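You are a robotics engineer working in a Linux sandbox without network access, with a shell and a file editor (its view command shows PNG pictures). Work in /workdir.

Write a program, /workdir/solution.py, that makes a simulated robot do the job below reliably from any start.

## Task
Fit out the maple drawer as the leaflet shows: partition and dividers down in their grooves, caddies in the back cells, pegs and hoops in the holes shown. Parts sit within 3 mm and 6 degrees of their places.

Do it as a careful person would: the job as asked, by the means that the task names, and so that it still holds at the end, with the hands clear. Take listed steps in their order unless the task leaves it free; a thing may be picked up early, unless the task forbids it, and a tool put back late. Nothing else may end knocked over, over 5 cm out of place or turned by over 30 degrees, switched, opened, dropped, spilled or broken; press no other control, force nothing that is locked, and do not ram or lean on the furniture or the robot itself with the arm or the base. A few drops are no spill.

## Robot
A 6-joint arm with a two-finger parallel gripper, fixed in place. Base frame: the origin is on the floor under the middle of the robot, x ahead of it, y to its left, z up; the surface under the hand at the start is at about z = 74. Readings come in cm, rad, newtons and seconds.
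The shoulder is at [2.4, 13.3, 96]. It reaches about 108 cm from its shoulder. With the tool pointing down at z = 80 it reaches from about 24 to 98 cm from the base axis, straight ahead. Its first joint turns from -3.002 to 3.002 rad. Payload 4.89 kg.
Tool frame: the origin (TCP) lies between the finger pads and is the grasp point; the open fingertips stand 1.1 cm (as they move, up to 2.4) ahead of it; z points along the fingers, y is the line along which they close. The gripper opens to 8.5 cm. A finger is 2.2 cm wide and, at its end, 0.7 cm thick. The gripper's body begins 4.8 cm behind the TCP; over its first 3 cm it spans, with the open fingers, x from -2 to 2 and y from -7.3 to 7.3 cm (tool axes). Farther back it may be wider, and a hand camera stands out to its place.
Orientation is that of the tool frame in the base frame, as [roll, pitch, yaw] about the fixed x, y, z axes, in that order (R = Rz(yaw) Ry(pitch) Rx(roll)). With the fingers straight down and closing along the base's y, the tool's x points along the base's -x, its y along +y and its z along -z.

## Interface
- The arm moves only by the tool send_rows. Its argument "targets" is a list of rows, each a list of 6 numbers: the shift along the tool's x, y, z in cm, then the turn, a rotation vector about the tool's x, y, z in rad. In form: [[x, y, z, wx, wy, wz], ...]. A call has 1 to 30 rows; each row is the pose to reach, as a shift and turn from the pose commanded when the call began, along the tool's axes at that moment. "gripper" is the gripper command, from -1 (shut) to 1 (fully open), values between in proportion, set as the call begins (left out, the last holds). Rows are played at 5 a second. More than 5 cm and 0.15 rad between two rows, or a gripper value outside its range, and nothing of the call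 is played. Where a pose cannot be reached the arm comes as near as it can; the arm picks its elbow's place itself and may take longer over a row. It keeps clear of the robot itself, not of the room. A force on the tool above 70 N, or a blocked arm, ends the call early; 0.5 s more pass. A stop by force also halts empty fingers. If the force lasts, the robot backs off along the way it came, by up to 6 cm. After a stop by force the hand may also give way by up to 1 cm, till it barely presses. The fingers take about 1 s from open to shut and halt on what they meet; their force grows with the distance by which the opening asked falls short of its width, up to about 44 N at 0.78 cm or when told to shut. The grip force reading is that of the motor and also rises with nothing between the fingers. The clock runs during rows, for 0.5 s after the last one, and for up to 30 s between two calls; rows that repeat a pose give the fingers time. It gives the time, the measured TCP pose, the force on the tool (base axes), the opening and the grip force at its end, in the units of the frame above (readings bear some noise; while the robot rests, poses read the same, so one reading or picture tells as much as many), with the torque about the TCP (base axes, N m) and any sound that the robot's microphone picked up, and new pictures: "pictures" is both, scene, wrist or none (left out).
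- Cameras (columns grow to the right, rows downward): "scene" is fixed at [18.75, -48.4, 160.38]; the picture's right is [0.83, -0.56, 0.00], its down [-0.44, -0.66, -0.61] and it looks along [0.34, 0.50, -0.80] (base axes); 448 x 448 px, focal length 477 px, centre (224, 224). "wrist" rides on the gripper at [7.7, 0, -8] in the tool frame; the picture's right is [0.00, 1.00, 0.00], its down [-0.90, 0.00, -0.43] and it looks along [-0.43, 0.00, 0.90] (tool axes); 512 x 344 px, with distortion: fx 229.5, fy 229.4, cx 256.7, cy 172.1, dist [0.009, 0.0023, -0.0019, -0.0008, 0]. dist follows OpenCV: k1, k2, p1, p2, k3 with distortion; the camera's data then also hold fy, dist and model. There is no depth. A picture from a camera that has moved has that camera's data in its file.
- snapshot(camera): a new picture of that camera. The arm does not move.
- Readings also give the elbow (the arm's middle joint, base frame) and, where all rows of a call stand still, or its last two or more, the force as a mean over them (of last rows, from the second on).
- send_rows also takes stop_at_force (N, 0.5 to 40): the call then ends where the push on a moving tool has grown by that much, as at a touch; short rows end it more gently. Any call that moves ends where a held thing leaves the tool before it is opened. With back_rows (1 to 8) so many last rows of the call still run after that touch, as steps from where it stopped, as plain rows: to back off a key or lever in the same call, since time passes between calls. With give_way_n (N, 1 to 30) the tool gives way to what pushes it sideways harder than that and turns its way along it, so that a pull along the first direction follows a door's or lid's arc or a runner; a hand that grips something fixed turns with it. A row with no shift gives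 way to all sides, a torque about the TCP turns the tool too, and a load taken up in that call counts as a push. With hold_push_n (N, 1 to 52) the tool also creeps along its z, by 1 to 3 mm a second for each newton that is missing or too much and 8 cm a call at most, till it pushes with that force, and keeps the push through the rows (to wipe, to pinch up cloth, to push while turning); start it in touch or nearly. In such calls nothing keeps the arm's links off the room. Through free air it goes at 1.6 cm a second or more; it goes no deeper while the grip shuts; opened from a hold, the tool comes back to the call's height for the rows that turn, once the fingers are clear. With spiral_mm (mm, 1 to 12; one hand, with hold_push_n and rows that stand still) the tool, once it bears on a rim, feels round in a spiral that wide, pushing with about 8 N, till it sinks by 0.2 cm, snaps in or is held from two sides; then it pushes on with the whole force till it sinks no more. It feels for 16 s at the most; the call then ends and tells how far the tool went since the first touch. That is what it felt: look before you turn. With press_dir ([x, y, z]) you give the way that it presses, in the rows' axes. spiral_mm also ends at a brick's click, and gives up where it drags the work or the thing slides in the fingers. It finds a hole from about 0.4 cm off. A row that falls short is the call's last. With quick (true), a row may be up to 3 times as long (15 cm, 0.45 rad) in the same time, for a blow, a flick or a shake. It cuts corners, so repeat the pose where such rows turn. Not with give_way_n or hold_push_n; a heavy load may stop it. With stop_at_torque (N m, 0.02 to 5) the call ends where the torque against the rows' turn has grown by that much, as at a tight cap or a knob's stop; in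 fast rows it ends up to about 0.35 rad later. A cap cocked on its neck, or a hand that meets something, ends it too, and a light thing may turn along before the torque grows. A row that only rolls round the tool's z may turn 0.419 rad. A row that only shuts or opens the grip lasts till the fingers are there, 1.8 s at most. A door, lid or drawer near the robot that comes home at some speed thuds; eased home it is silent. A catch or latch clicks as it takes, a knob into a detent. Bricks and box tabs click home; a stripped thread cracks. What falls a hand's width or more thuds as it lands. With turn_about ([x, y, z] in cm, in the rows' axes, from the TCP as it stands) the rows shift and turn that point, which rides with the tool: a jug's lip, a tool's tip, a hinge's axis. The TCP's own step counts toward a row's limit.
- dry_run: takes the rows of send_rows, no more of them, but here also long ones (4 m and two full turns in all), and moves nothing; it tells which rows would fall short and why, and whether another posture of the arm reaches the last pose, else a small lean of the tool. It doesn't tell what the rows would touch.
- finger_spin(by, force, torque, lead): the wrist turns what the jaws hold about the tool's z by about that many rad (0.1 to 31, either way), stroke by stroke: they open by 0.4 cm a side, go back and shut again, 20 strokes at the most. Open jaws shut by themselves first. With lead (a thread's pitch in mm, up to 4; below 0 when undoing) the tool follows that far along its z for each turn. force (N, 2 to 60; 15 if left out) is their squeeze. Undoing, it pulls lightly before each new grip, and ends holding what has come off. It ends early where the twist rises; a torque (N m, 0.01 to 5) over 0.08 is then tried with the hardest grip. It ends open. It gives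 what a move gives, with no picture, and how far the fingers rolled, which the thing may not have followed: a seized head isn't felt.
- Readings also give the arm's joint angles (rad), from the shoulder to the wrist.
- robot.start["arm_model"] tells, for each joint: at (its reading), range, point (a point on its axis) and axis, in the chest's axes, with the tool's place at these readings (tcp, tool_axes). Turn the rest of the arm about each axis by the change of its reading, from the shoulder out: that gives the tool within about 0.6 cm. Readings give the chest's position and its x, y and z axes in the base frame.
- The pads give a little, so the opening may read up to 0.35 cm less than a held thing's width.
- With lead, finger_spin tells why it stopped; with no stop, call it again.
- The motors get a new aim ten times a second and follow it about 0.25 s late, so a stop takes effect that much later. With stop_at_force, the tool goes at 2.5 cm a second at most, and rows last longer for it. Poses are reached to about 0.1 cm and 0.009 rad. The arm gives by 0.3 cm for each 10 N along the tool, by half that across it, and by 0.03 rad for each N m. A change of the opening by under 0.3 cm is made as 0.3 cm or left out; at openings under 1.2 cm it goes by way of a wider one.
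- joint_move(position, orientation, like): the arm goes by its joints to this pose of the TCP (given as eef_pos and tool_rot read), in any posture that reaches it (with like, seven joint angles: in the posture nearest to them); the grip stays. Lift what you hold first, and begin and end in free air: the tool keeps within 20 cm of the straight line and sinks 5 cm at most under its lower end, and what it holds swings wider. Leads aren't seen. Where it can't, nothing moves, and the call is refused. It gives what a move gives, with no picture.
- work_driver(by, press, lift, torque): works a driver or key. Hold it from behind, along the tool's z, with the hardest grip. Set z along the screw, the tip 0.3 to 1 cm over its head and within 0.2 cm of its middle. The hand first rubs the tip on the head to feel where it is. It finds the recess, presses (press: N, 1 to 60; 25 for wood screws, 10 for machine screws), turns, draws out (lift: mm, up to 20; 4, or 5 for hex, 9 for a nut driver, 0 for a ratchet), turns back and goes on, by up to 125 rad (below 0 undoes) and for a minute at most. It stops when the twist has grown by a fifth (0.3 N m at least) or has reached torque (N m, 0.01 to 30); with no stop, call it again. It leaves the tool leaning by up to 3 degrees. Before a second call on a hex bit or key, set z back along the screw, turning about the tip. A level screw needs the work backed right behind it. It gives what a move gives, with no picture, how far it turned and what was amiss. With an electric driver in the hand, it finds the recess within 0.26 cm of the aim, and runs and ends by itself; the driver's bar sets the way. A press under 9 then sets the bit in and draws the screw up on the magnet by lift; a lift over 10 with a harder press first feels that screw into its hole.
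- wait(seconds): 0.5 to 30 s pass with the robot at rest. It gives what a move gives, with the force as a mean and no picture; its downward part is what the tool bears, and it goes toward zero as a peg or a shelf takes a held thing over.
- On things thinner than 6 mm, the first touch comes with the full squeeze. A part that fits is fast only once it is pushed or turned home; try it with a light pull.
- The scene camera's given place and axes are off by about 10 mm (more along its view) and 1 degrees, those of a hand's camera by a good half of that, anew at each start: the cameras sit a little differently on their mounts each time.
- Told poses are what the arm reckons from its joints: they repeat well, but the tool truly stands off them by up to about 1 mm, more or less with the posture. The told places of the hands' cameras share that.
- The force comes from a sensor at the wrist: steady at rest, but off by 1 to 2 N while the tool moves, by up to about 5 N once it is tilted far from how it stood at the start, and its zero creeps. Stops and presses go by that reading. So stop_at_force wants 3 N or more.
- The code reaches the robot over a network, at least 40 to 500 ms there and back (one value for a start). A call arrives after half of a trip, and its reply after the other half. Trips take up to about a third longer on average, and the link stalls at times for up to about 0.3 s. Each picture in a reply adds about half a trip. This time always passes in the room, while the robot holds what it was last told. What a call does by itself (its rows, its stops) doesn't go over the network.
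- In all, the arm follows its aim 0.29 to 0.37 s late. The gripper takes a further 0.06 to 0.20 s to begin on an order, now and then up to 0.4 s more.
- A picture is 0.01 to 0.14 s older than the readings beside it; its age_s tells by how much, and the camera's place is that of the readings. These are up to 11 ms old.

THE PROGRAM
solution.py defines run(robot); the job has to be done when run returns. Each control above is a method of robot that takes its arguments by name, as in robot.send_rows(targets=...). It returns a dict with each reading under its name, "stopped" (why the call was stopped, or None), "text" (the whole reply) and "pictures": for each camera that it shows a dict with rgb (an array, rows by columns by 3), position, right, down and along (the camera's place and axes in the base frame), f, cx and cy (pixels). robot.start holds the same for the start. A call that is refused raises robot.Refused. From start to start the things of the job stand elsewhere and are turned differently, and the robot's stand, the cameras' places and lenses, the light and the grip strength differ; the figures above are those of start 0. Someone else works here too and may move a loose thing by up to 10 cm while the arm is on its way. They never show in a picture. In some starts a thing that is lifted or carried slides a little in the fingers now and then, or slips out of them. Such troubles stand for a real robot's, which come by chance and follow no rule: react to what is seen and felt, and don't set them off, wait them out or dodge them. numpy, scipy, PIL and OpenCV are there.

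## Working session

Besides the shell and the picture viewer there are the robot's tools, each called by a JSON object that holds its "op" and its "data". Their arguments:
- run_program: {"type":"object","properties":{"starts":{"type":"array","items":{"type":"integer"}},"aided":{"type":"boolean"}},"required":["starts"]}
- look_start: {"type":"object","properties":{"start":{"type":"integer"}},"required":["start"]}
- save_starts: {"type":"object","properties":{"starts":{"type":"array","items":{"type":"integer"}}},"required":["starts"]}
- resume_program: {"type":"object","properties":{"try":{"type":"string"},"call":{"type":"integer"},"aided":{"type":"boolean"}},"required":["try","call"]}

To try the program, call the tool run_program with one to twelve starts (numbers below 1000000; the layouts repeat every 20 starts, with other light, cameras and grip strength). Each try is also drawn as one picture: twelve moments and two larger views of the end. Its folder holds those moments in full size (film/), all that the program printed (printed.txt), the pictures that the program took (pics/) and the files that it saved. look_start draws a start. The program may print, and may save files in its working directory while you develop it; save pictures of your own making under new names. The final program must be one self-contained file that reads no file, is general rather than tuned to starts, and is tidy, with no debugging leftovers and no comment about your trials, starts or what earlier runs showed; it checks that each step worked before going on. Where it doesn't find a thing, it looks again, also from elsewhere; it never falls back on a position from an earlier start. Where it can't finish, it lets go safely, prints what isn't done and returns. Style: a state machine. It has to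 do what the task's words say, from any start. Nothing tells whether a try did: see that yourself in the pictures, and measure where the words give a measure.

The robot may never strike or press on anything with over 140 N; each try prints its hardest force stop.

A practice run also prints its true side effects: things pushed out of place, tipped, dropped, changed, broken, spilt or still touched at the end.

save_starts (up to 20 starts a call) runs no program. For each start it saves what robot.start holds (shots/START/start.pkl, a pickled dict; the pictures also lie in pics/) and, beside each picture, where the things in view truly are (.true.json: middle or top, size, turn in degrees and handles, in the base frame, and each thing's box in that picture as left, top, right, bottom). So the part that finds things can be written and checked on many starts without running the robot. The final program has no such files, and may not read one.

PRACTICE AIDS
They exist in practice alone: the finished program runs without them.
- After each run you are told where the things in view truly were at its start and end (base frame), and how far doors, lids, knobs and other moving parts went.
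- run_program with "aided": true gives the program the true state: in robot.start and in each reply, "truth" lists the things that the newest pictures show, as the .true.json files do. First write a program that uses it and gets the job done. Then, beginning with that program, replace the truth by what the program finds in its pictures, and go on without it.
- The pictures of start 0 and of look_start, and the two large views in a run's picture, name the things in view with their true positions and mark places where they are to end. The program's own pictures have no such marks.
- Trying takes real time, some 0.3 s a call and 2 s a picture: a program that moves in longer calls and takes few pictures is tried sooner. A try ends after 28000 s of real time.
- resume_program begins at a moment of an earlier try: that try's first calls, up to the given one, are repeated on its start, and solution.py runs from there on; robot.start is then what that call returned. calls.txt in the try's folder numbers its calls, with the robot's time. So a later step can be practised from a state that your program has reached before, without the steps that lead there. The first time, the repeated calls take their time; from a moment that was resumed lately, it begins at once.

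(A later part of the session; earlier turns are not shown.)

```bash
cd /workdir && cat src/i_job.py
```

```text
# ------------------------------------------------------------------------------ the job

# Camera places, points to look at and yaws of the hand that cover the table within the arm's reach.
SURVEY = [((48, 15, 124), (60, 15), 0), ((36, -24, 114), (42, -22), -0.3), ((55, -6, 112), (58, -8), -1.5),
          ((58, -32, 112), (61, -38), -1.5), ((66, -28, 112), (83, -28), -0.3), ((68, 6, 114), (88, 2), 0),
          ((70, 30, 112), (68, 42), 1.4), ((46, 54, 112), (60, 44), 0.3)]
CLOSE_VIEWS = [((0, -8, 25), 1.4), ((-12, 0, 23), 0), ((0, -3, 25), -1.4)]


class Stuck(Exception):
    """The job cannot go on."""


class Job:
    """The state machine. Each state is a method that returns the next state, or None at the end."""

    def __init__(self, robot):
        self.robot, self.arm, self.world = robot, Arm(robot), World()
        self.planner = Planner(self.arm, self.world)
        self.tries = collections.Counter()
        self.slot = self.part = self.plan = self.hold = self.target = self.last_seen = None

    def run(self):
        state = self.survey
        try:
            while state:
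                self.robot.tag = state.__name__; log("%6.1f" % self.arm.reply["clock"], state.__name__, self.slot.name if self.slot else "", self.arm.pose.p, "w", self.arm.width)  #dev
                state = state()
        except (Stuck, self.robot.Refused) as trouble:
            self.give_up(trouble)

    # Helpers of the states.

    def count(self, what, most):
        """Count another try at something for the present slot."""
        key = what, SLOTS.index(self.slot) if self.slot else None
        self.tries[key] += 1
        if self.tries[key] > most:
            raise Stuck(f"could not {what}")
        return self.tries[key]

    def picture(self):
        reply = {**self.arm.reply, **self.robot.snapshot(camera="wrist")}
        set_truth(reply)  #dev
        return View(reply, self.world.lens)

    def holding(self):
        """Whether the part is still in the fingers; it is taken to move with them."""
        if self.hold and self.arm.width > 0.25:
            self.part.pose = self.arm.pose @ self.hold
        return bool(self.hold) and self.arm.width > 0.25

    def travel(self, end, width=None):
        first, second = self.planner.route(end, self.part if self.holding() else None)
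        return self.arm.move(first, first, second, end, rest=2, width=width)

    def look_from(self, eye, target, yaw):
        pose = self.planner.viewpoint(np.array(eye, float), np.array(target, float), yaw)
        if pose:
            self.travel(self.planner.route(pose, self.part if self.holding() else None)[1])
        return self.picture()

    def look_over_table(self, attempt=1):
        shift = np.array([-4, 5, 3]) * (attempt - 1)
        return [self.look_from(eye + shift, (*target, PEGBOARD_Z), yaw) for eye, target, yaw in SURVEY]

    def look_around(self, point, radius=13, height=29):
        heading = self.arm.posture(Frame(point, DOWN))[0]
        target = np.r_[point[:2], TABLE_Z + 3]
        yaws = heading + np.array([-1.9, 0, 1.9]) * (1 if self.arm.split(self.arm.aim)[6] < heading else -1)
        return [self.look_from(target + spin(yaw) @ [-radius, 0, height], target, yaw) for yaw in yaws]

    def let_go(self):
        self.hold = None
        self.arm.jaws(self.arm.width + 1.0)
        self.arm.move(self.arm.aim.backed(2), self.arm.aim.backed(HOVER + 1), stride=2.0, rest=2)

    def lose(self):
        """Forget the part, and note where to look for it."""
        log("   LOSE", self.arm.pose.p, self.arm.reply["stopped"], self.arm.reply.get("heard"))  #dev
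        self.last_seen, self.hold = self.part.middle, None
        self.world.parts.remove(self.part)
        return self.search

    def height(self):
        """How far the held part is above its goal."""
        return self.arm.pose.p[2] - self.target.p[2]

    def aim_at_slot(self):
        """Set the tool's target for the held part from what is known now; False if there is none."""
        self.hold = self.arm.pose.inverse() @ self.part.pose
        self.target = self.planner.place(self.part, self.hold, self.arm.width, self.world.goals(self.slot))[1]
        return bool(self.target)

    def measure(self):
        """Look at the held part and the drawer together; False if either is not as expected."""
        view = self.picture()
        return (self.holding() and self.world.track_held(self.part, view) and self.world.track_drawer([view])
                and self.aim_at_slot())

    def wiggle(self, radius):
        """Circle with a light push on the part, so that it drops over the edge that it has caught on."""
        middle, hold = self.arm.aim.at_height(self.arm.pose.p[2] - 0.2) @ self.hold, self.hold.inverse()
        twist = radius / 20 * (self.part.kind in (HOOPS, CADDIES))
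        poses = [Frame(middle.p + spin(phase) @ [radius, 0, 0], spin(twist * np.sin(2 * phase)) @ middle.R) @ hold
                 for phase in np.linspace(0, 2.5 * np.pi, 11)]
        self.arm.play([middle @ hold] + poses + [middle @ hold])

    # The states.

    def survey(self):
        """Look over the table, learn the camera from the pegboard, and find all things."""
        attempt = self.count("find the drawer", 3)
        views = self.look_over_table(attempt)
        guesses = [guess for view in views for guess in grid_guesses(view, 1)]
        if not guesses:
            return self.survey
        grid = max(guesses, key=lambda guess: len(guess[1].holes))[0].p
        views += [self.look_from(grid + offset, grid, yaw) for offset, yaw in CLOSE_VIEWS]
        self.world.lens.mount = np.zeros(6)
        self.world.drawer = calibrate(views, self.world.lens)
        if not self.world.drawer:
            return self.survey
        log("  mount", self.world.lens.mount, "drawer", self.world.drawer.p, self.world.drawer.yaw)  #dev
        self.world.table = table_outline(views)
        self.world.update(views[:len(SURVEY) + 1])
        return self.choose

    def choose(self):
        """Choose a part and a grip for the leaflet's next step."""
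        slots = self.world.empty_slots()
        if not slots:
            return self.inspect
        self.slot = slots[0]
        parts = [part for part in self.world.parts if part.kind is self.slot.kind and not part.slot]
        parts.sort(key=lambda part: (not part.askew, norm(part.middle - self.world.drawer(self.slot.pose.p))))
        self.plan = next(filter(None, (self.planner.pick(part, self.world.goals(self.slot)) for part in parts)), None)
        if not self.plan:
            self.last_seen = parts[0].middle if parts else self.last_seen
            return self.search
        self.part = self.plan.part
        return self.approach

    def search(self):
        """Look again for what is missing: first where it was last seen, then everywhere."""
        attempt = self.count(f"find a {self.slot.name} that can be taken", 9)
        if self.last_seen is None or attempt % 3 == 0:
            self.world.update(self.look_over_table(1 + attempt // 3 % 2))
        else:
            radius, height = (13, 29) if attempt % 3 == 1 else (9, 22)
            self.world.update(self.look_around(self.last_seen, radius, height), self.last_seen)
        return self.choose

    def approach(self):
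        """Hover over the part and see where it is now."""
        self.count(f"get at the {self.slot.name}", 12)
        log("   plan cost %.2f" % self.plan.cost, "grip", self.plan.grip.tool.p, "lean %.2f" % angle(self.plan.pick.R[:, 2], -UP), "open", self.plan.opening, "roll %.2f" % self.arm.posture(self.plan.pick)[1])  #dev
        self.travel(self.plan.pick.backed(HOVER), self.plan.opening)
        if not self.world.track(self.part, [self.picture()]):
            return self.lose()
        before, self.plan = self.plan, self.planner.pick(self.part, self.world.goals(self.slot))
        if not self.plan:
            return self.choose
        change = before.pick.step_to(self.plan.pick)
        return self.grasp if norm(change[:3]) < 1.5 and norm(change[3:]) < 0.3 else self.approach

    def grasp(self):
        """Put the fingers round the part, check that it is between them, and close them."""
        arm, part, pick = self.arm, self.part, self.plan.pick
        arm.move(pick.backed(4.0), pick.backed(3.0), stride=2.0, rest=0, width=self.plan.opening)
        arm.feel(pick)
        log("   at pick", arm.pose.step_to(pick) * [1, 1, 1, 1e3, 1e3, 1e3], (arm.reply["stopped"] or "")[:60])  #dev
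        seen = self.world.track(part, [self.picture()])
        turns = part.kind.turns if part.kind is PEGS else [Frame()]
        step = min((arm.pose.step_to(part.pose @ way @ self.plan.grip.tool) for way in turns), key=norm)
        if not seen or (np.abs(step[:3]) > [0.6, 0.4, 0.5]).any():
            arm.move(arm.aim.backed(HOVER), stride=2.0)
            return self.choose if seen else self.lose()
        arm.jaws(0)
        log("   closed", arm.width, "step", step)  #dev
        if abs(arm.width - self.plan.grip.width) > 0.35:
            arm.jaws(self.plan.opening)
            arm.move(arm.aim.backed(HOVER), stride=2.0)
            return self.lose()
        self.hold = Frame().nudged(step * [1, 0, 1, 0, 1, 0]) @ self.plan.grip.tool.inverse()
        part.views = []
        return self.carry

    def carry(self):
        """Lift the part and take it to above its place."""
        self.count(f"carry the {self.slot.name}", 10)
        if self.holding() and self.aim_at_slot():
            if norm(self.target.p - self.arm.pose.p) < 0.5 and norm(self.target.step_to(self.arm.pose)[3:]) < 0.1:
                return self.centre
            self.arm.move(self.arm.aim.raised(2.0), stride=1.2, rest=0)
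        if self.holding() and self.target:
            self.travel(self.planner.route(self.target.raised(self.part.kind.entry + 1.5), self.part)[1])
        if not self.holding():
            return self.lose()
        if not self.target:
            raise Stuck(f"could not bring the {self.slot.name} to its place")
        return self.carry if self.arm.stopped else self.align

    def align(self):
        """Bring the part just above its place, by what the camera shows of both."""
        self.count(f"line up the {self.slot.name}", 12)
        tolerances = [0.008, 0.008, self.part.kind.play]
        for attempt in range(4):
            if not self.measure():
                return self.reorient if self.holding() else self.lose()
            hover = self.target.raised(self.part.kind.entry + 0.8)
            log("   off", hover.p - self.arm.pose.p, turn_vector(hover.R @ self.arm.pose.R.T) * 1e3)  #dev
            if attempt and norm(hover.p - self.arm.pose.p) < 0.3 and (attempt > 1 or self.arm.turned_as(hover, tolerances)):
                break
            if self.height() > self.part.kind.entry + 3:
                self.arm.move(hover.at_height(self.arm.aim.p[2]), hover.raised(1.0), stride=2.0, rest=0)
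            if not self.holding() or not self.arm.settle(hover, tolerances):
                return self.carry
        return self.insert

    def reorient(self):
        """Look for the drawer from higher up, with the part in the hand."""
        self.count(f"see the {self.slot.name} and the drawer together", 3)
        views = self.look_around(self.world.drawer([0, 6, 0]), 12, 36)
        if self.holding() and not self.world.track_drawer(views):
            self.world.find_drawer(views)
        return self.carry

    def insert(self):
        """Lower the part by feel, and search in small circles where it catches."""
        arm, kind = self.arm, self.part.kind
        foot = self.hold(2 * kind.shape.middle)
        self.target = Frame(self.target(foot) - arm.pose.R @ foot, arm.aim.R)
        arm.move(self.target.raised(kind.entry + 0.5), rest=0)
        caught, last = 0, np.inf
        while self.holding():
            arm.feel(arm.aim.at_height(self.target.p[2] - 0.5), 5 + 2 * caught)
            log("   down %.2f" % self.height(), (arm.pose.p - self.target.p)[:2], arm.force, arm.reply["wrist_torque"], (arm.reply["stopped"] or "")[:50])  #dev
            caught, last = (caught + 1 if self.height() > last - 0.3 else 0), self.height()
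            if self.holding() and self.height() < (kind.entry / 3 if caught and kind.entry > 1 else 0.35):
                return self.centre
            if caught > 2 or not self.holding():
                break
            if kind is PEGS or kind is HOOPS and caught == 1:
                arm.play([arm.aim] * 10, hold_push_n=10, spiral_mm=3 + caught, press_dir=list(-arm.aim.R[2]))
            else:
                self.wiggle((0.14, 0.22, 0.32)[caught])
            log("   searched %.2f" % self.height(), (arm.pose.p - self.target.p)[:2], arm.force, arm.reply["wrist_torque"], (arm.reply["stopped"] or "")[:70])  #dev
        if self.holding():
            self.count(f"get the {self.slot.name} down into its place", 5)
            arm.move(arm.aim.at_height(self.target.p[2] + kind.entry + 1.5), stride=1.0, rest=2)
        return self.align if self.holding() else self.lose()

    def centre(self):
        """Slide a board in its grooves till its notches are where the cross dividers will come down."""
        arm, world = self.arm, self.world
        for _ in range(4 * (self.part.kind in (PARTITIONS, LONGS))):
            view = self.picture()
            if not (self.holding() and world.track_drawer([view]) and world.track_seated(self.part, self.slot, view)):
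                break
            shift = world.misfit(self.part.pose, self.slot)[0]
            log("   centre", shift)  #dev
            if abs(shift[0]) < 0.05:
                break
            aim = arm.aim.shifted(-shift[0] * world.drawer.R[:, 0])
            arm.move(aim.raised(0.5), aim, stride=0.5, rest=2)
        return self.release if self.holding() else self.lose()

    def release(self):
        """Let go, back off, and check that the part sits in its place."""
        self.let_go()
        view, part = self.picture(), self.part
        self.world.track_drawer([view])
        if not self.world.track_seated(part, self.slot, view):
            return self.lose()
        log("   placed", *self.world.misfit(part.pose, self.slot))  #dev
        if self.world.seated(part.pose, self.slot):
            part.slot = self.slot
        return self.choose

    def inspect(self):
        """Look at the finished drawer from three sides, and go back to whatever is out of place."""
        self.count("get all parts to stay in their places", 3)
        middle = self.world.drawer([0, 9, 0])
        self.world.update(self.look_around(middle, 12, 31), middle)
        for part in self.world.parts:
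            if part.slot:  #dev
                log("   final", nm(part), *self.world.misfit(part.pose, part.slot))  #dev
            if part.slot and not self.world.seated(part.pose, part.slot):
                part.slot = None
        if self.world.empty_slots():
            return self.choose
        print("All parts sit in their places.")
        return None

    def give_up(self, trouble):
        """Put down what the hand holds, draw back, and tell what is left to do."""
        log("GIVE UP", trouble)  #dev
        if self.holding():
            self.arm.feel(self.arm.aim.at_height(TABLE_Z + 2.5))
            self.let_go()
        self.arm.move(self.arm.drawn_in(self.arm.aim.at_height(max(self.arm.aim.p[2], TABLE_Z + 22))))
        left = collections.Counter(slot.name for slot in self.world.empty_slots())
        print(f"Stopped: {trouble}. Not in place:", ", ".join(f"{count} x {name}" for name, count in left.items()))


def run(robot):
    Job(robot).run()
```

```bash
cd /workdir && cat src/c_camera.py src/d_fit.py src/e_drawer.py src/f_search.py
```

```text
# ------------------------------------------------------------------------------ pictures

class Lens:
    """What is learnt about the hand camera: how it sits off its told pose, and how it sees maple."""

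    def __init__(self):
        self.mount, self.maple = np.zeros(6), np.zeros(3, np.float32)


class View:
    """One picture of the hand camera."""

    def __init__(self, reply, lens):
        data = reply["pictures"]["wrist"]
        self.rgb = np.asarray(data["rgb"])
        self.lens = lens
        self.width = reply["width"]
        self.tool = tool_pose(reply)
        left, _, right = np.linalg.svd(np.array([data["right"], data["down"], data["along"]]).T)
        self.told = Frame(data["position"], left @ right)
        self.focal = np.array([data["f"], data.get("fy", data["f"])])
        self.centre = np.array([data["cx"], data["cy"]])
        self.dist = np.array(data.get("dist", np.zeros(5)), float)
        self.size = np.array(self.rgb.shape[1::-1])

    @property
    def camera(self):
        return self.told.nudged(self.lens.mount)

    def distort(self, xy):
        k1, k2, p1, p2, k3 = self.dist
        x, y = xy[..., 0], xy[..., 1]
        r2 = np.minimum(x * x + y * y, 4.0)
        scale = 1 + r2 * (k1 + r2 * (k2 + r2 * k3))
        return np.stack([x * scale + 2 * p1 * x * y + p2 * (r2 + 2 * x * x),
                         y * scale + 2 * p2 * x * y + p1 * (r2 + 2 * y * y)], -1)

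    def project(self, points):
        local = self.camera.local(points)
        return self.distort(local[..., :2] / np.maximum(local[..., 2:], 0.1)) * self.focal + self.centre

    def rays(self, pixels):
        """The directions of these pixels, scaled to a depth of one."""
        xy = seen = (np.asarray(pixels, float) - self.centre) / self.focal
        for _ in range(3):
            xy = xy + seen - self.distort(xy)
        return np.concatenate([xy, np.ones_like(xy[..., :1])], -1) @ self.camera.R.T

    def on_plane(self, pixels, z):
        rays, eye = self.rays(pixels), self.camera.p
        return eye + rays * (z - eye[2]) / np.minimum(rays[..., 2:], -1e-3)

    def free(self):
        """Which pixels are not taken up by the fingers."""
        mask = np.ones(self.rgb.shape[:2], np.uint8)
        for corners in hand_shape(round(self.width, 1)).corners[4:]:
            hull = cv2.convexHull(np.round(self.project(self.tool(corners))).astype(np.int32))
            cv2.fillConvexPoly(mask, hull, 0)
        mask[[0, -1]] = mask[:, [0, -1]] = 0
        return cv2.erode(mask, np.ones((5, 5), np.uint8))

    def shows(self, pixels):
        return sample(self.free, pixels) > 0

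    def slopes(self):
        """Per pixel: the colours' slopes to the right and downward, and the brightness around it."""
        smooth = cv2.GaussianBlur(self.rgb.astype(np.float32), (0, 0), 0.7)
        brightness = cv2.GaussianBlur(smooth.mean(2), (0, 0), 2.0) + 25
        return np.dstack([cv2.Sobel(smooth, -1, 1, 0) / 8, cv2.Sobel(smooth, -1, 0, 1) / 8, brightness])

    def spots(self):
        return dark_spots(self.rgb)

    def colours(self):
        """Per pixel, as logarithms: red over green, blue over green, and brightness."""
        red, green, blue = cv2.split(np.log(cv2.GaussianBlur(self.rgb.astype(np.float32), (0, 0), 1.0) + 6))
        return np.dstack([red - green, blue - green, (red + green + blue) / 3])

    def grain(self):
        return float(np.percentile(norm(self.slopes[::3, ::3, :3]), 35))


def sample(image, pixels):
    """Values of an image at fractional pixels of any array shape."""
    flat = pixels.reshape(-1, 2).astype(np.float32)
    padded = np.concatenate([flat, np.zeros((-len(flat) % 1024, 2), np.float32)]).reshape(-1, 1024, 2)
    if not len(flat):
        return np.zeros(pixels.shape[:-1] + image.shape[2:], image.dtype)
    values = cv2.remap(image, padded, None, cv2.INTER_LINEAR, borderMode=cv2.BORDER_REPLICATE)
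    return values.reshape((-1,) + image.shape[2:])[:len(flat)].reshape(pixels.shape[:-1] + image.shape[2:])


def dark_spots(rgb):
    """The centres of small dark spots on a lighter ground."""
    grey = rgb.astype(np.float32).mean(2)
    disc = cv2.getStructuringElement(cv2.MORPH_ELLIPSE, (21, 21))
    depth = 1 - grey / np.maximum(cv2.morphologyEx(cv2.GaussianBlur(grey, (0, 0), 1.0), cv2.MORPH_CLOSE, disc), 1)
    labels, _ = ndimage.label(depth > 0.25)
    spots = []
    for rows, columns in ndimage.find_objects(labels):
        top, bottom, left, right = rows.start - 2, rows.stop + 2, columns.start - 2, columns.stop + 2
        if min(top, left) < 0 or bottom > grey.shape[0] or right > grey.shape[1] or max(bottom - top, right - left) > 26:
            continue
        patch = depth[top:bottom, left:right]
        weight = np.clip((patch - 0.15) / max(0.7 * patch.max() - 0.15, 0.05), 0, 1)
        if max(weight[0].max(), weight[-1].max(), weight[:, 0].max(), weight[:, -1].max()) > 0.3:
            continue
        ys, xs = np.mgrid[top:bottom, left:right]
        spots.append([np.average(xs, weights=weight), np.average(ys, weights=weight)])
    return np.array(spots).reshape(-1, 2)


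def edge_strength(view, slopes, nx, ny):
    """How fast the colour changes along a normal, and how much that looks like an edge across it."""
    crossing = norm(slopes[..., :3] * nx + slopes[..., 3:6] * ny)
    running = norm(slopes[..., :3] * ny - slopes[..., 3:6] * nx)
    return crossing, np.maximum(crossing - 1.5 * running - view.grain, 0) / slopes[..., 6]


def edge_profile(view, pixels, normals, reach):
    """The edge strength at half-pixel steps along each point's normal."""
    steps = np.arange(-reach, reach + 0.1, 0.5)
    slopes = sample(view.slopes, pixels[:, None] + steps[:, None] * normals[:, None])
    return steps, *edge_strength(view, slopes, normals[:, :1, None], normals[:, 1:, None])


def seen_outline(view, shape, pose, screen):
    """The outline points that the view shows, in the shape's frame, with their pixels and normals."""
    eye = view.camera.p
    points, directions = shape.outline(pose.local(eye))
    world = pose(points)
    pixels = view.project(world)
    along = view.project(pose(points + 0.05 * directions)) - pixels
    keep = view.shows(pixels) & (view.camera.local(world)[:, 2] > 3)
    keep &= norm(along) > 0.012 * view.focal[0] / norm(world - eye)
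    keep[keep] = screen.first_hit(eye, world[keep]) >= 1
    return points[keep], pixels[keep], unit(along[keep])[:, ::-1] * [1, -1]


def edge_hits(views, shape, pose, screen, flatness=0.0):
    """For each outline point, from 0 to 1: how well it lies on an edge. With a flatness, only where it runs across."""
    hits = []
    for view in views:
        _, pixels, normals = seen_outline(view, shape, pose, screen)
        flat = np.abs(normals[:, 1]) >= flatness
        steps, crossing, strength = edge_profile(view, pixels[flat], normals[flat], 2.0)
        peak = crossing.argmax(1)
        hits += list(np.minimum(strength[np.arange(len(peak)), peak] / 0.04, 1) * (np.abs(steps[peak]) < 1.2))
    return np.array(hits)


def edge_support(views, shape, pose, screen=Solid()):
    """The share of a shape's outline that lies on edges of the pictures."""
    hits = edge_hits(views, shape, pose, screen)
    return hits.sum() / max(len(hits), 25)


def fit_edges(views, shape, pose, spread, reaches=(6, 3, 2), screen=Solid(), expected=None):
    """Move a shape till its outline lies on the pictures' edges.

    `spread` is how far it is likely to be from the expected pose, along and about its own axes.
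    """
    expected, spread = expected or pose, np.maximum(spread, 1e-4)
    for reach in reaches:
        slopes, offsets, weights = [np.zeros((0, 6))], [[]], [[]]
        for view in views:
            points, pixels, normals = seen_outline(view, shape, pose, screen)
            steps, crossing, strength = edge_profile(view, pixels, normals, reach + 0.5)
            before, here, after = crossing[:, :-2], crossing[:, 1:-1], crossing[:, 2:]
            merit = np.sqrt(strength[:, 1:-1]) * ((here > before) & (here >= after))
            merit *= np.exp(-0.7 * (steps[1:-1] / reach) ** 2)
            best = np.arange(len(points)), merit.argmax(1)
            fraction = (before - after)[best] / np.minimum((before - 2 * here + after)[best], -1e-6)
            offsets.append(steps[1:-1][best[1]] + 0.25 * np.clip(fraction, -1, 1))
            weights.append(np.minimum(merit[best] ** 2 / 0.06, 1))
            slopes.append(np.stack([((view.project(pose.nudged(step)(points)) - pixels) * normals).sum(1) / 1e-3
                                    for step in 1e-3 * np.eye(6)], 1))
        slopes, offsets, weights = map(np.concatenate, (slopes, offsets, weights))
        step, pull = np.zeros(6), pose.step_to(expected)
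        for scale in np.geomspace(reach, max(0.5, reach / 4), 6):
            trust = weights / (1 + ((offsets - slopes @ step) / scale) ** 2) ** 2
            step = np.linalg.solve((slopes.T * trust) @ slopes + np.diag(spread ** -2),
                                   (slopes.T * trust) @ offsets + pull / spread ** 2)
        pose = pose.nudged(step)
    return pose



# ------------------------------------------------------------------------------ finding the drawer

TABLE_Z, PEGBOARD_Z = 74.0, 76.22
Match = collections.namedtuple("Match", "view holes pixels")


def match_holes(view, drawer, gate):
    """The holes that have a dark spot within the gate, and the pixels of those spots."""
    gaps, nearest = cKDTree(view.on_plane(view.spots, PEGBOARD_Z)).query(drawer(HOLES))
    return Match(view, HOLES[gaps < gate], view.spots[nearest[gaps < gate]])


def fit_holes(matches, drawer, lens=None):
    """Fit the drawer to its holes, and with a lens the camera's mount too."""
    start = np.r_[drawer.p[:2], drawer.yaw, lens.mount if lens else []]

    def misfit(x):
        if lens:
            lens.mount = x[3:].copy()
        pose = level(x[0], x[1], PEGBOARD_Z, x[2])
        errors = [(view.project(pose(holes)) - pixels).ravel() for view, holes, pixels in matches]
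        return np.concatenate(errors + [0.2 * (x - start)])

    best = least_squares(misfit, start, loss="soft_l1", f_scale=0.3).x
    misfit(best)
    return level(best[0], best[1], PEGBOARD_Z, best[2])


def grid_guesses(view, most=10):
    """Ways to lay the hole grid over a picture's dark spots, the best first, each as pose and match."""
    spots = view.on_plane(view.spots, PEGBOARD_Z)
    tree, guesses, distinct = cKDTree(spots), [], []
    for first, second in tree.query_pairs(4.6):
        step = spots[second] - spots[first]
        yaw = np.arctan2(step[1], step[0])
        grid = HOLES @ spin(yaw).T * max(norm(step), 3.4) / 4.0
        for origin, gaps, nearest in zip(spots[first] - grid, *tree.query((spots[first] - grid)[:, None] + grid)):
            if np.sum(gaps < 0.7) >= 6:
                guesses.append((level(*origin, yaw), Match(view, HOLES[gaps < 0.7], view.spots[nearest[gaps < 0.7]])))
    for pose, match in sorted(guesses, key=lambda guess: -len(guess[1].holes)):
        if len(distinct) < most and all(norm(other.p - pose.p) > 2 for other, _ in distinct):
            distinct.append((fit_holes([match], pose), match))
    return distinct


def whole_grids(views):
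    """The guesses with so many holes that the grid fits in one place only."""
    return [(pose, match) for view in views for pose, match in grid_guesses(view, 1) if len(match.holes) > 20]


def best_drawer(views, guesses, screen=Solid()):
    """Among the guesses, each either way round, the one whose rim the pictures show; or None."""
    guesses = [guess @ level(0, 0, 0, yaw) for guess in guesses for yaw in (0, np.pi)]
    support = [edge_support(views, DRAWER, guess, screen) for guess in guesses]
    return guesses[np.argmax(support)] if max(support, default=0) > 0.5 else None


def calibrate(views, lens):
    """Learn the lens from several views of the empty pegboard. Gives the drawer's pose, or None."""
    grids = whole_grids(views)
    if len(grids) < 3:
        return None
    drawer = grids[-1][0]
    matches = [match._replace(holes=match.holes * np.sign(pose.R[:, 0] @ drawer.R[:, 0])) for pose, match in grids]
    for gate in (0.8, 0.4, 0.4):
        drawer = fit_holes(matches, drawer, lens)
        matches = [match_holes(view, drawer, gate) for view in views]
    between = drawer(HOLES[HOLES[:, 0] < 9] + [2, 0, 0])
    lens.maple = np.median([sample(match.view.colours, match.view.project(between)) for _, match in grids], (0, 1))
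    return best_drawer(views, [drawer])


# ------------------------------------------------------------------------------ finding things

TABLE_COLOUR = (-0.27, 0.08, -0.45), (0.05, 0.045, 0.3)
QUARTER_TURNS = [turn(np.pi / 2 * np.array(steps)) for steps in
                 ((0, 0, 0), (1, 0, 0), (-1, 0, 0), (0, 1, 0), (0, -1, 0), (2, 0, 0))]
HALF_TURNS = [np.eye(3)] + [turn(np.pi * axis) for axis in np.eye(3)[::-1]]


class Clues:
    """What one picture holds beyond the known things: how far it sees, and where its other edges are."""

    def __init__(self, view, things):
        self.view, self.camera = view, view.camera
        screen, eye = sum((shape.solid.placed(pose) for shape, pose in things), Solid()), view.camera.p
        pixels = np.stack(np.meshgrid(*[np.arange(1.5, side, 4) for side in view.size]), -1)
        depth = 100 * screen.first_hit(eye, eye + 100 * view.rays(pixels).reshape(-1, 3))
        self.depth = cv2.resize(depth.reshape(pixels.shape[:2]), view.size, interpolation=cv2.INTER_NEAREST) * view.free
        known = np.zeros_like(view.free)
        for shape, pose in things:
            _, pixels, normals = seen_outline(view, shape, pose, screen)
            for step in range(-4, 5):
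                known[self.cells(pixels + step * normals[:, ::-1] * [1, -1])] = 1
        fresh = view.free > cv2.dilate(known, np.ones((3, 3), np.uint8))
        self.edge_gaps = np.array([self.gaps_to_edges(slant, fresh) for slant in np.arange(8) * np.pi / 8])

    def cells(self, pixels):
        columns, rows = np.moveaxis(np.clip(pixels + 0.5, 0, self.view.size - 1).astype(np.int32), -1, 0)
        return rows, columns

    def gaps_to_edges(self, slant, fresh):
        """Each pixel's distance, in quarter pixels, to an edge that runs at this angle."""
        normal = np.float32([-np.sin(slant), np.cos(slant)])
        crossing, strength = edge_strength(self.view, self.view.slopes, *normal)
        sides = [cv2.warpAffine(crossing, np.c_[np.eye(2), side * normal], self.view.size) for side in (-1, 1)]
        strength = strength * fresh * (crossing >= np.maximum(*sides))
        gaps = [cv2.distanceTransform(np.uint8(strength < least), cv2.DIST_L2, 3) + extra
                for least, extra in ((0.03, 0), (0.012, 1))]
        return np.uint8(np.minimum(4 * np.minimum(*gaps), 255))

    def locate(self, points):
        """The pixels of points, their depths, and whether they would be seen."""
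        local = (points - np.float32(self.camera.p)) @ np.float32(self.camera.R)
        depth = np.maximum(local[..., 2], 1)
        pixels = self.view.distort(local[..., :2] / depth[..., None]) * np.float32(self.view.focal)
        cells = self.cells(pixels + np.float32(self.view.centre))
        return local, cells, (depth > 3) & (depth < self.depth[cells] + 0.3)

    def colour_votes(self, likeness, points):
        _, cells, seen = self.locate(points)
        return likeness[cells] * seen

    def edge_votes(self, points, directions, slack):
        local, cells, seen = self.locate(points)
        way = directions @ np.float32(self.camera.R)
        way = way[..., :2] * local[..., 2:] - local[..., :2] * way[..., 2:]
        sector = np.int32(np.arctan2(way[..., 1], way[..., 0]) * (8 / np.pi) + 8.5) % 8
        reach = 4 * (1.2 + slack * self.view.focal[0] / np.maximum(local[..., 2], 3))
        return (np.maximum(1 - self.edge_gaps[(sector, *cells)] / reach, 0) - 0.3) * seen


def likeness(view, colour, pixels=None):
    """Per pixel, from -1 to 1: how like it is to a colour, given as mean and spread beside maple."""
    mean, spread = np.float32(colour)
    colours = view.colours if pixels is None else sample(view.colours, pixels)
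    return np.clip(1.3 - (((colours - view.lens.maple - mean) / spread) ** 2).sum(-1) / 5, -1, 1)


def colour_share(views, kind, pose, screen):
    """From -1 to 1: how well the pictures have a kind's colour where a thing of that kind would be."""
    points, votes = pose(kind.shape.probes[0]), []
    for view in views:
        pixels = view.project(points)
        seen = view.shows(pixels) & (screen.first_hit(view.camera.p, points) >= 1)
        votes += list(likeness(view, kind.colour, pixels[seen & (view.camera.local(points)[:, 2] > 3)]))
    return sum(votes) / max(len(votes), 1)


class Search:
    """Looks for things of one kind in several pictures, by scoring and improving many guessed poses."""

    def __init__(self, clues, kind, fallen=False):
        self.clues, self.kind, self.shape, self.fallen = clues, kind, kind.shape, fallen
        likes = [np.float16(likeness(clue.view, kind.colour)) for clue in clues]
        self.news = [np.where((clue.depth < 100) & (like > 0), 0.5 * like, like) for clue, like in zip(clues, likes)]
        inner, edge, self.directions = map(np.float32, self.shape.probes)
        self.inner, self.edge = inner - np.float32(self.shape.middle), edge - np.float32(self.shape.middle)

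    def scores(self, middles, axes, slack):
        total = np.zeros(len(middles))
        for batch in np.array_split(np.arange(len(middles)), 1 + len(middles) // 3000):
            back, place = np.float32(axes[batch]).transpose(0, 2, 1), np.float32(middles[batch, None])
            inner, edge, directions = self.inner @ back + place, self.edge @ back + place, self.directions @ back
            for clue, colour in zip(self.clues, self.news):
                votes = clue.colour_votes(colour, inner)
                near = votes.any(1)
                total[batch[near]] += (votes[near].mean(1, dtype=float)
                                       + 2 * clue.edge_votes(edge[near], directions[near], slack).mean(1))
        return total

    def guesses(self, cloud, count):
        """Poses that put the shape on those points of the cloud where the pictures agree on its colour."""
        votes = sum(clue.colour_votes(colour, cloud) for clue, colour in zip(self.clues, self.news))
        chance = np.clip(np.float64(votes) - 0.5, 1e-3, 2) ** 2
        seeds = cloud[RANDOM.choice(len(cloud), count, p=chance / chance.sum())]
        stances = np.array(QUARTER_TURNS if self.fallen else [axes for axes, _ in self.kind.stances])
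        stance = RANDOM.integers(len(stances), size=count)
        tilts = RANDOM.normal(size=(count, 3)) * RANDOM.choice([0.03, 0.2, 0.6], (count, 1)) * self.fallen
        axes = (Rotation.from_rotvec(RANDOM.uniform(-np.pi, np.pi, (count, 1)) * UP)
                * Rotation.from_rotvec(tilts)).as_matrix() @ stances[stance]
        middles = seeds - np.einsum("nij,nj->ni", axes, RANDOM.choice(self.inner, count))
        if not self.fallen:
            middles[:, 2] = np.array([TABLE_Z + rise + self.shape.lying(turned)(self.shape.middle)[2]
                                      for turned, rise in self.kind.stances])[stance]
        return middles, axes

    def improved(self, middles, axes, slack, brood=12):
        """Each pose, or the best of some slightly different ones."""
        steps = RANDOM.normal(size=(len(middles), brood, 6)) * slack * (np.arange(brood) / brood)[:, None]
        steps[..., 3:] /= (norm(self.shape.size * (1 - np.eye(3))) / 3 if self.fallen else max(self.shape.size) / 3)
        steps *= 1 if self.fallen else [1, 1, 0, 0, 0, 1]
        turns = Rotation.from_rotvec(steps[..., 3:].reshape(-1, 3)).as_matrix().reshape(-1, brood, 3, 3)
        middles, axes = middles[:, None] + steps[..., :3], axes[:, None] @ turns if self.fallen else turns @ axes[:, None]
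        scores = self.scores(middles.reshape(-1, 3), axes.reshape(-1, 3, 3), slack).reshape(-1, brood)
        best = np.arange(len(scores)), scores.argmax(1)
        return middles[best], axes[best], scores[best]

    def distinct(self, middles, axes, scores, count):
        """The best poses that differ from each other."""
        spans, kept = axes.transpose(0, 2, 1) * self.shape.size[:, None] / 2, []
        for index in np.argsort(-scores)[:20 * count]:
            swings = np.minimum(norm(spans[kept] - spans[index]), norm(spans[kept] + spans[index])).max(1)
            if len(kept) < count and np.maximum(norm(middles[kept] - middles[index]), swings).min(initial=99) > 1.4:
                kept.append(index)
        return middles[kept], axes[kept]

    def candidates(self, cloud):
        middles, axes = self.guesses(np.float32(cloud), 30000 if self.fallen else 14000)
        middles, axes = self.distinct(middles, axes, self.scores(middles, axes, 1.3), 200)
        for slack, count in ((1.3, 150), (1.0, 100), (0.7, 60), (0.5, 30), (0.3, 20), (0.2, 12)):
            for _ in range(4 if self.fallen else 2):
                middles, axes, scores = self.improved(middles, axes, slack)
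            middles, axes = self.distinct(middles, axes, scores, count)
        return [Frame(middle - turned @ self.shape.middle, turned) for middle, turned in zip(middles, axes)]


class Table:
    """The green table top: its outline, and the points of it that were seen bare."""

    def __init__(self, views):
        cloud = np.stack(np.meshgrid(np.arange(0.0, 140), np.arange(-90.0, 90), [TABLE_Z]), -1)[:, :, 0]
        votes = 0
        for view in views:
            pixels = view.project(cloud)
            votes = votes + likeness(view, TABLE_COLOUR, pixels) * view.shows(pixels)
        bare = ndimage.binary_opening(votes > 0.7, np.ones((4, 4)))
        self.outline, self.taken = Delaunay(cloud[bare][::7, :2]), cKDTree(cloud[~bare][:, :2])
        self.bare = cloud[bare]

    def room(self, points):
        """How far the bare top reaches around each point."""
        return self.taken.query(points[:, :2])[0]
```

```bash
cd /workdir && ls dev && cat dev/mk.sh dev/ed.py dev/lib.py dev/devlog.py dev/tail.py dev/t5.py dev/sv.py dev/t9.py; ls; ls tries 2>/dev/null | tail
```

```text
a1.py
a2.py
a3.py
a4.py
a5.py
a6.py
a7.py
al.pkl
base.py
base2.py
build.sh
c0.npy
c2.py
cal0.py
cal_007.pkl
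cal_008_start28.pkl
cal_008_start29.pkl
cal_008_start30.pkl
cal_008_start31.pkl
cal_008_start32.pkl
cal_008_start33.pkl
cal_008_start34.pkl
cal_008_start35.pkl
cal_008_start36.pkl
cal_008_start37.pkl
cal_008_start38.pkl
cal_008_start39.pkl
cal_s40.pkl
cal_s41.pkl
cal_s42.pkl
cal_s43.pkl
cal_s44.pkl
cal_s45.pkl
cal_s46.pkl
cal_s47.pkl
cal_s48.pkl
cal_s49.pkl
cal_s50.pkl
cal_s51.pkl
cal_s52.pkl
cal_s53.pkl
cal_s54.pkl
cal_s55.pkl
cal_s56.pkl
cal_s57.pkl
cal_s58.pkl
cal_s59.pkl
col.py
cols.pkl
data.py
devlog.py
ed.py
exp1.py
exp2.py
fake.py
fs.py
g1.py
g2.py
g3.py
geo.py
held.pkl
kin.py
kinds.py
lg.sh
lib.py
m1.py
m2.py
m3.py
m4.py
m5.py
m6.py
m_a.png
m_b.png
mk.sh
mont.py
o.txt
o1.txt
o2.txt
rec.py
s1.py
s2.py
show.py
showc.py
src_013
sum1.py
sv.py
t.png
t1.png
t1.py
t2.png
t2.py
t3.png
t3.py
t4.png
t4.py
t5.py
t6.py
t7.py
t8.py
t9.py
tail.py
u1.py
u10.py
u11.py
u12.py
u2.py
u3.py
u4.py
u5.py
u6.py
u7.py
u8.py
u9.py
v1.py
v2.py
v3.py
v4.py
v5.py
vw.py
w_a.png
w_b.png
#!/bin/bash
# mk.sh dev|final [extra dev files]
cd /workdir; F="src/a_base.py src/b_arm.py src/b2_shapes.py src/c_camera.py src/d_fit.py src/e_drawer.py src/f_search.py src/g_world.py src/h_plan.py src/i_job.py"
m=$1; shift
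if [ $m = dev ]; then cat $F dev/devlog.py "$@" dev/tail.py > solution.py; else cat $F | grep -v '#dev$' > solution.py; fi
python -c "compile(open('solution.py').read(),'s','exec')"; wc -l solution.py
def sub(f,*pairs):
    f='/workdir/src/'+f+'.py' if '/' not in f else f
    s=open(f).read()
    for a,b in pairs:
        assert s.count(a)==1,(f,a,s.count(a))
        s=s.replace(a,b)
    open(f,'w').write(s)
def cut(f,a,b,new):
    f='/workdir/src/'+f+'.py' if '/' not in f else f
    s=open(f).read(); assert s.count(a)==1,(a,s.count(a)); i=s.index(a); j=s.index(b,i+1) if b else len(s)
    open(f,'w').write(s[:i]+new+s[j:])
import sys,glob,os,warnings; sys.path[:0]=['/workdir/dev']
from rec import load
for _f in ('a_base','b_arm','b2_shapes','c_camera','d_fit','e_drawer','f_search','g_world','h_plan','i_job'):
    if os.path.exists(f'/workdir/src/{_f}.py'): exec(compile(open(f'/workdir/src/{_f}.py').read(),_f+'.py','exec'))
exec(open('/workdir/dev/devlog.py').read()); LOG=sys.stdout
np.set_printoptions(precision=2,suppress=True,linewidth=200)
H24=np.array([[(i-2.5)*4.0,(1.5-j)*4.3,0] for i in range(6) for j in range(4)])
def calib(C):
    mount=np.zeros(6); b=[t for t in C[1][2]['truth'] if 'drawer' in t['name']][0]
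    D=level(*b["centre"][:2],76.2,np.radians(b["yaw"]+90))@level(1.9,-10.05,0)
    idx=[i for i in range(45) if C[i][2].get('pictures') and C[i][3]=='partition:carry']
    V=[View(C[i][2],mount) for i in [1,2,3,4,5,6]+idx[:1]]; S=[dark_spots(v.rgb) for v in V]
    for gate in (1.6,.5,.4):
        G=D(H24); obs=[]
        for v,sp in zip(V,S):
            d=norm(G[:,None]-v.on_plane(sp[:,:2],D.p[2])[None]); m=np.where(d.min(1)<gate)[0]; obs.append((m,sp[d.argmin(1)[m],:2]))
        def res(x):
            mount[:]=x[4:]; G=level(*x[:4])(H24); return np.concatenate([(v.project(G[m])-h).ravel() for v,(m,h) in zip(V,obs)])
        x=least_squares(res,np.r_[D.p,D.yaw,mount],loss='soft_l1',f_scale=.3).x; res(x); D=level(*x[:4])
    return mount,D
def overlay(v,items,sc=2,box=None,screen=None,mask=False,text='',gain=1):
    im=np.clip(v.rgb[:,:,::-1]*float(gain),0,255).astype(np.uint8)
    im=cv2.resize(im,None,fx=sc,fy=sc,interpolation=cv2.INTER_CUBIC)
    if mask:
        cs,_=cv2.findContours(cv2.resize(v.free,None,fx=sc,fy=sc,interpolation=0),cv2.RETR_LIST,cv2.CHAIN_APPROX_NONE); cv2.drawContours(im,cs,-1,(255,0,255),1)
    for k,(sh,p) in enumerate(items):
        _,px,_=seen_outline(v,sh,p,screen or Solid())
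        for q in px: cv2.circle(im,tuple(np.round(((q+.5)*sc-.5)*8).astype(int).tolist()),8,[(0,255,0),(0,255,255),(255,255,0)][k%3],-1,cv2.LINE_AA,3)
    if box is not None:
        x,y,w,h=[int(b*sc) for b in box]; im=cv2.copyMakeBorder(im,h,h,w,w,0)[y+h:y+2*h,x+w:x+2*w].copy()
    cv2.putText(im,text,(3,14),0,.45,(0,255,255),1)
    return im
def sheet(ims,cols,name='/workdir/dev/t.png'):
    ims=list(ims)
    while len(ims)%cols: ims.append(ims[0]*0)
    cv2.imwrite(name,np.vstack([np.hstack(ims[i:i+cols]) for i in range(0,len(ims),cols)]))
def tpose(t):
    n=t['name']; y=np.radians(t['yaw']); c=t['centre']
    if 'peg' in n and t['tilt']>45: return Frame(c,spin(y+np.pi/2)@turn([0,np.pi/2,0]))@Frame([0,0,3.75])
    return level(c[0],c[1],t['foot_top_z'][1]-0.72*('hoop' in n),y)
def tshape(t):
    n=t['name']
    for k,s in (('partition',PARTITION),('long',LONG_DIVIDER),('cross',CROSS_DIVIDER),('caddy',CADDY),('hoop',HOOP),('peg',PEG)):
        if k in n: return s


# ---- development only
np.set_printoptions(precision=2, suppress=True, linewidth=250)
LOG = None
TRUTH = {}
def log(*a):
    global LOG
    LOG = LOG or open("log.txt", "w")
    print(*a, file=LOG, flush=True)
def nm(part):
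    return {PARTITIONS: "partition", LONGS: "long", CROSSES: "cross", CADDIES: "caddy", HOOPS: "hoop", PEGS: "peg", FIXTURES[0]: "leaflet", FIXTURES[1]: "board"}[part.kind]
def set_truth(reply):
    T = reply.get("truth", [])
    T = T["things"] if isinstance(T, dict) else T
    for t in T:
        TRUTH[(t["name"], tuple(t["centre"]))] = reply["clock"]
def terr(part, pose):
    p = pose(part.shape.middle)
    c = [(np.array(k[1]), t) for k, t in TRUTH.items() if nm(part) in k[0]]
    return p - min(c, key=lambda e: norm(e[0] - p) - 0.01 * e[1])[0] if c else np.zeros(3)


# ---- development only
import pickle, time, traceback
class Recorder:
    def __init__(s, robot):
        s._r = robot; s.start = robot.start; s.Refused = robot.Refused; s.tag = ""; s.n = -1
        s.f = open("calls.pks", "wb"); s.put("start", {}, robot.start)
    def put(s, name, kw, r):
        s.n += 1; pickle.dump((name, kw, r, s.tag), s.f); s.f.flush()
    def __getattr__(s, name):
        f = getattr(s._r, name)
        def call(**kw):
            try:
                r = f(**kw)
            except Exception as e:
                s.put(name, kw, {"refused": str(e)}); raise
            s.put(name, kw, r); return r
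        return call
_run = run
def run(robot):
    try:
        _run(Recorder(robot))
    except Exception:
        print(traceback.format_exc()[-900:])
from sv import *
import time
class R: pass
for s in map(int,sys.argv[1:]):
    C,L,V,D,T=survey(s); TRUTH.clear()
    for c in C: set_truth(c[2])
    W=World(); W.lens=L; W.drawer=D; W.table=table_outline(V); t=time.time()
    print('=====',s)
    W.update(V[:9]); print('t',time.time()-t,[W.missing(k) for k in STOCK])
    r=R(); r.start=C[0][2]; A=Arm(r); P=Planner(A,W)
    for slot in SLOTS[-4:] if 0 else SLOTS:
        t=time.time()
        parts=[p for p in W.parts if p.kind is slot.kind and not p.slot]
        plans=[P.pick(p,W.goals(slot)) for p in parts]
        ok=[p for p in plans if p]
        if not ok: print(slot.name,'NONE',[p.middle for p in parts]); continue
        pl=min(ok,key=lambda plan: norm(plan.pick.p - W.drawer(slot.pose.p))); c,e=P.place(pl.part,pl.grip.tool.inverse(),pl.grip.width,W.goals(slot))
        print(slot.name,len(ok),len(plans),'cost %.2f'%pl.cost,pl.grip.tool.p,'open',pl.opening,'lean %.2f %.2f'%(angle(pl.pick.R[:,2],-UP),angle(e.R[:,2],-UP)),'roll %.2f %.2f'%(A.posture(pl.pick)[1],A.posture(e)[1]),pl.pick.p,'t %.1f'%(time.time()-t))
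        pl.part.pose=e@pl.grip.tool.inverse(); pl.part.slot=slot
from lib import *
import pickle
def survey(s):
    C=load(f'start{s}'); L=Lens(); V=[View(c[2],L) for c in C if c[3] in('survey','calib') and c[2].get('pictures')]
    f=f'/workdir/dev/cal_s{s}.pkl'
    if not os.path.exists(f):
        D=calibrate(V,L); pickle.dump((L.mount,L.maple,D.p,D.R),open(f,'wb'))
    L.mount,L.maple,p,R=pickle.load(open(f,'rb')); D=Frame(p,R)
    T={}
    for c in C:
        for t in c[2].get('truth',[]): T[(t['name'],tuple(t['centre']))]=t
    return C,L,V,D,list(T.values())
def fixtures(T,D):
    P=np.array([t for t in T if 'partition' in t['name']][0]['centre'])
    F=[('drawer',DRAWER,D),('rack',RACK,level(P[0],P[1]+8.4,74)),('board',HOOP_BOARD,level(P[0]+5.75,P[1]-60.1,74))]
    for t in T:
        if 'leaflet' in t['name']: F.append(('leaflet',LEAFLET,level(*t['centre'][:2],74,np.radians(t['yaw']+90))@level(-7.6,0,0)))
        elif tshape(t): F.append((t['name'],tshape(t),tpose(t)))
    return F
import sys; sys.path[:0]=['/workdir/dev']
from t8 import *
import collections,time
lib.LOG=open('/dev/null','w')
CASES={'none':[0,0,0,0,0,0],'z.5':[0,0,-.5,0,0,0],'z1':[0,0,-1,0,0,0],'z1.7':[0,0,-1.7,0,0,0],'x.3':[.3,0,0,0,0,0],'p.15':[0,0,0,0,.15,0]}
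res=collections.defaultdict(list); ALL=[]
for a in A[::int(sys.argv[1])]:
    if a['x']['tilt']>0 or a['run']=='62': continue
    v,W,slot,T,TD=mk(a)
    if angle(v.tool.R[:,2],-UP)>.1: continue
    if slot.kind is PEGS: T=Frame(T.p,v.tool.R@DOWN)
    else: T=Frame(T.p,nearest([Frame(R=v.tool.R@DOWN@spin(k*np.pi/2)) for k in range(4)],T).R)
    part=Part(slot.kind,T); W.parts.append(part); W.track_drawer([v])
    h=v.tool.inverse()@T
    if slot.kind in (PARTITIONS,LONGS,CROSSES,CADDIES,HOOPS,PEGS):
        g=min((g.tool.inverse() for g in slot.kind.grips),key=lambda g:norm(g.step_to(h)))
        if norm(g.step_to(h)[:3])<.3: h=g     # not slid: the nominal hold
    ref=fit_edges([v],part.shape,v.tool@h,along(h.R,[.15,.15,.03,.001,.003,.001]),(4,2,2),W.screen(part)); h0=h; h=v.tool.inverse()@ref
    for name,c in CASES.items():
        if name=='p.15' and slot.kind in BOARDS: continue
        part.pose=v.tool.nudged(c)@h0; ok=W.track_held(part,v); f=2*part.shape.middle
        e=v.tool.R.T@(part.pose(f)-ref(f))
        res[nm(part),name].append(np.r_[ok,e]); ALL.append((nm(part),name,a['run'],[(m,v.tool.R.T@(p(f)-ref(f))) for m,p in W.notes]))
pickle.dump(ALL,open('/workdir/dev/held.pkl','wb'))
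for (kind,name),v in sorted(res.items()):
    v=np.array(v); print('%-10s%-6s'%(kind,name),len(v),'ok %.2f'%v[:,0].mean(),'med',np.median(np.abs(v[:,1:]),0),'max',np.abs(v[:,1:]).max(0),'bad',int(((np.abs(v[:,1])>.1)|(np.abs(v[:,3])>.3)).sum()))
dev
log.txt
pics
runs
shots
solution.py
src
start0
```

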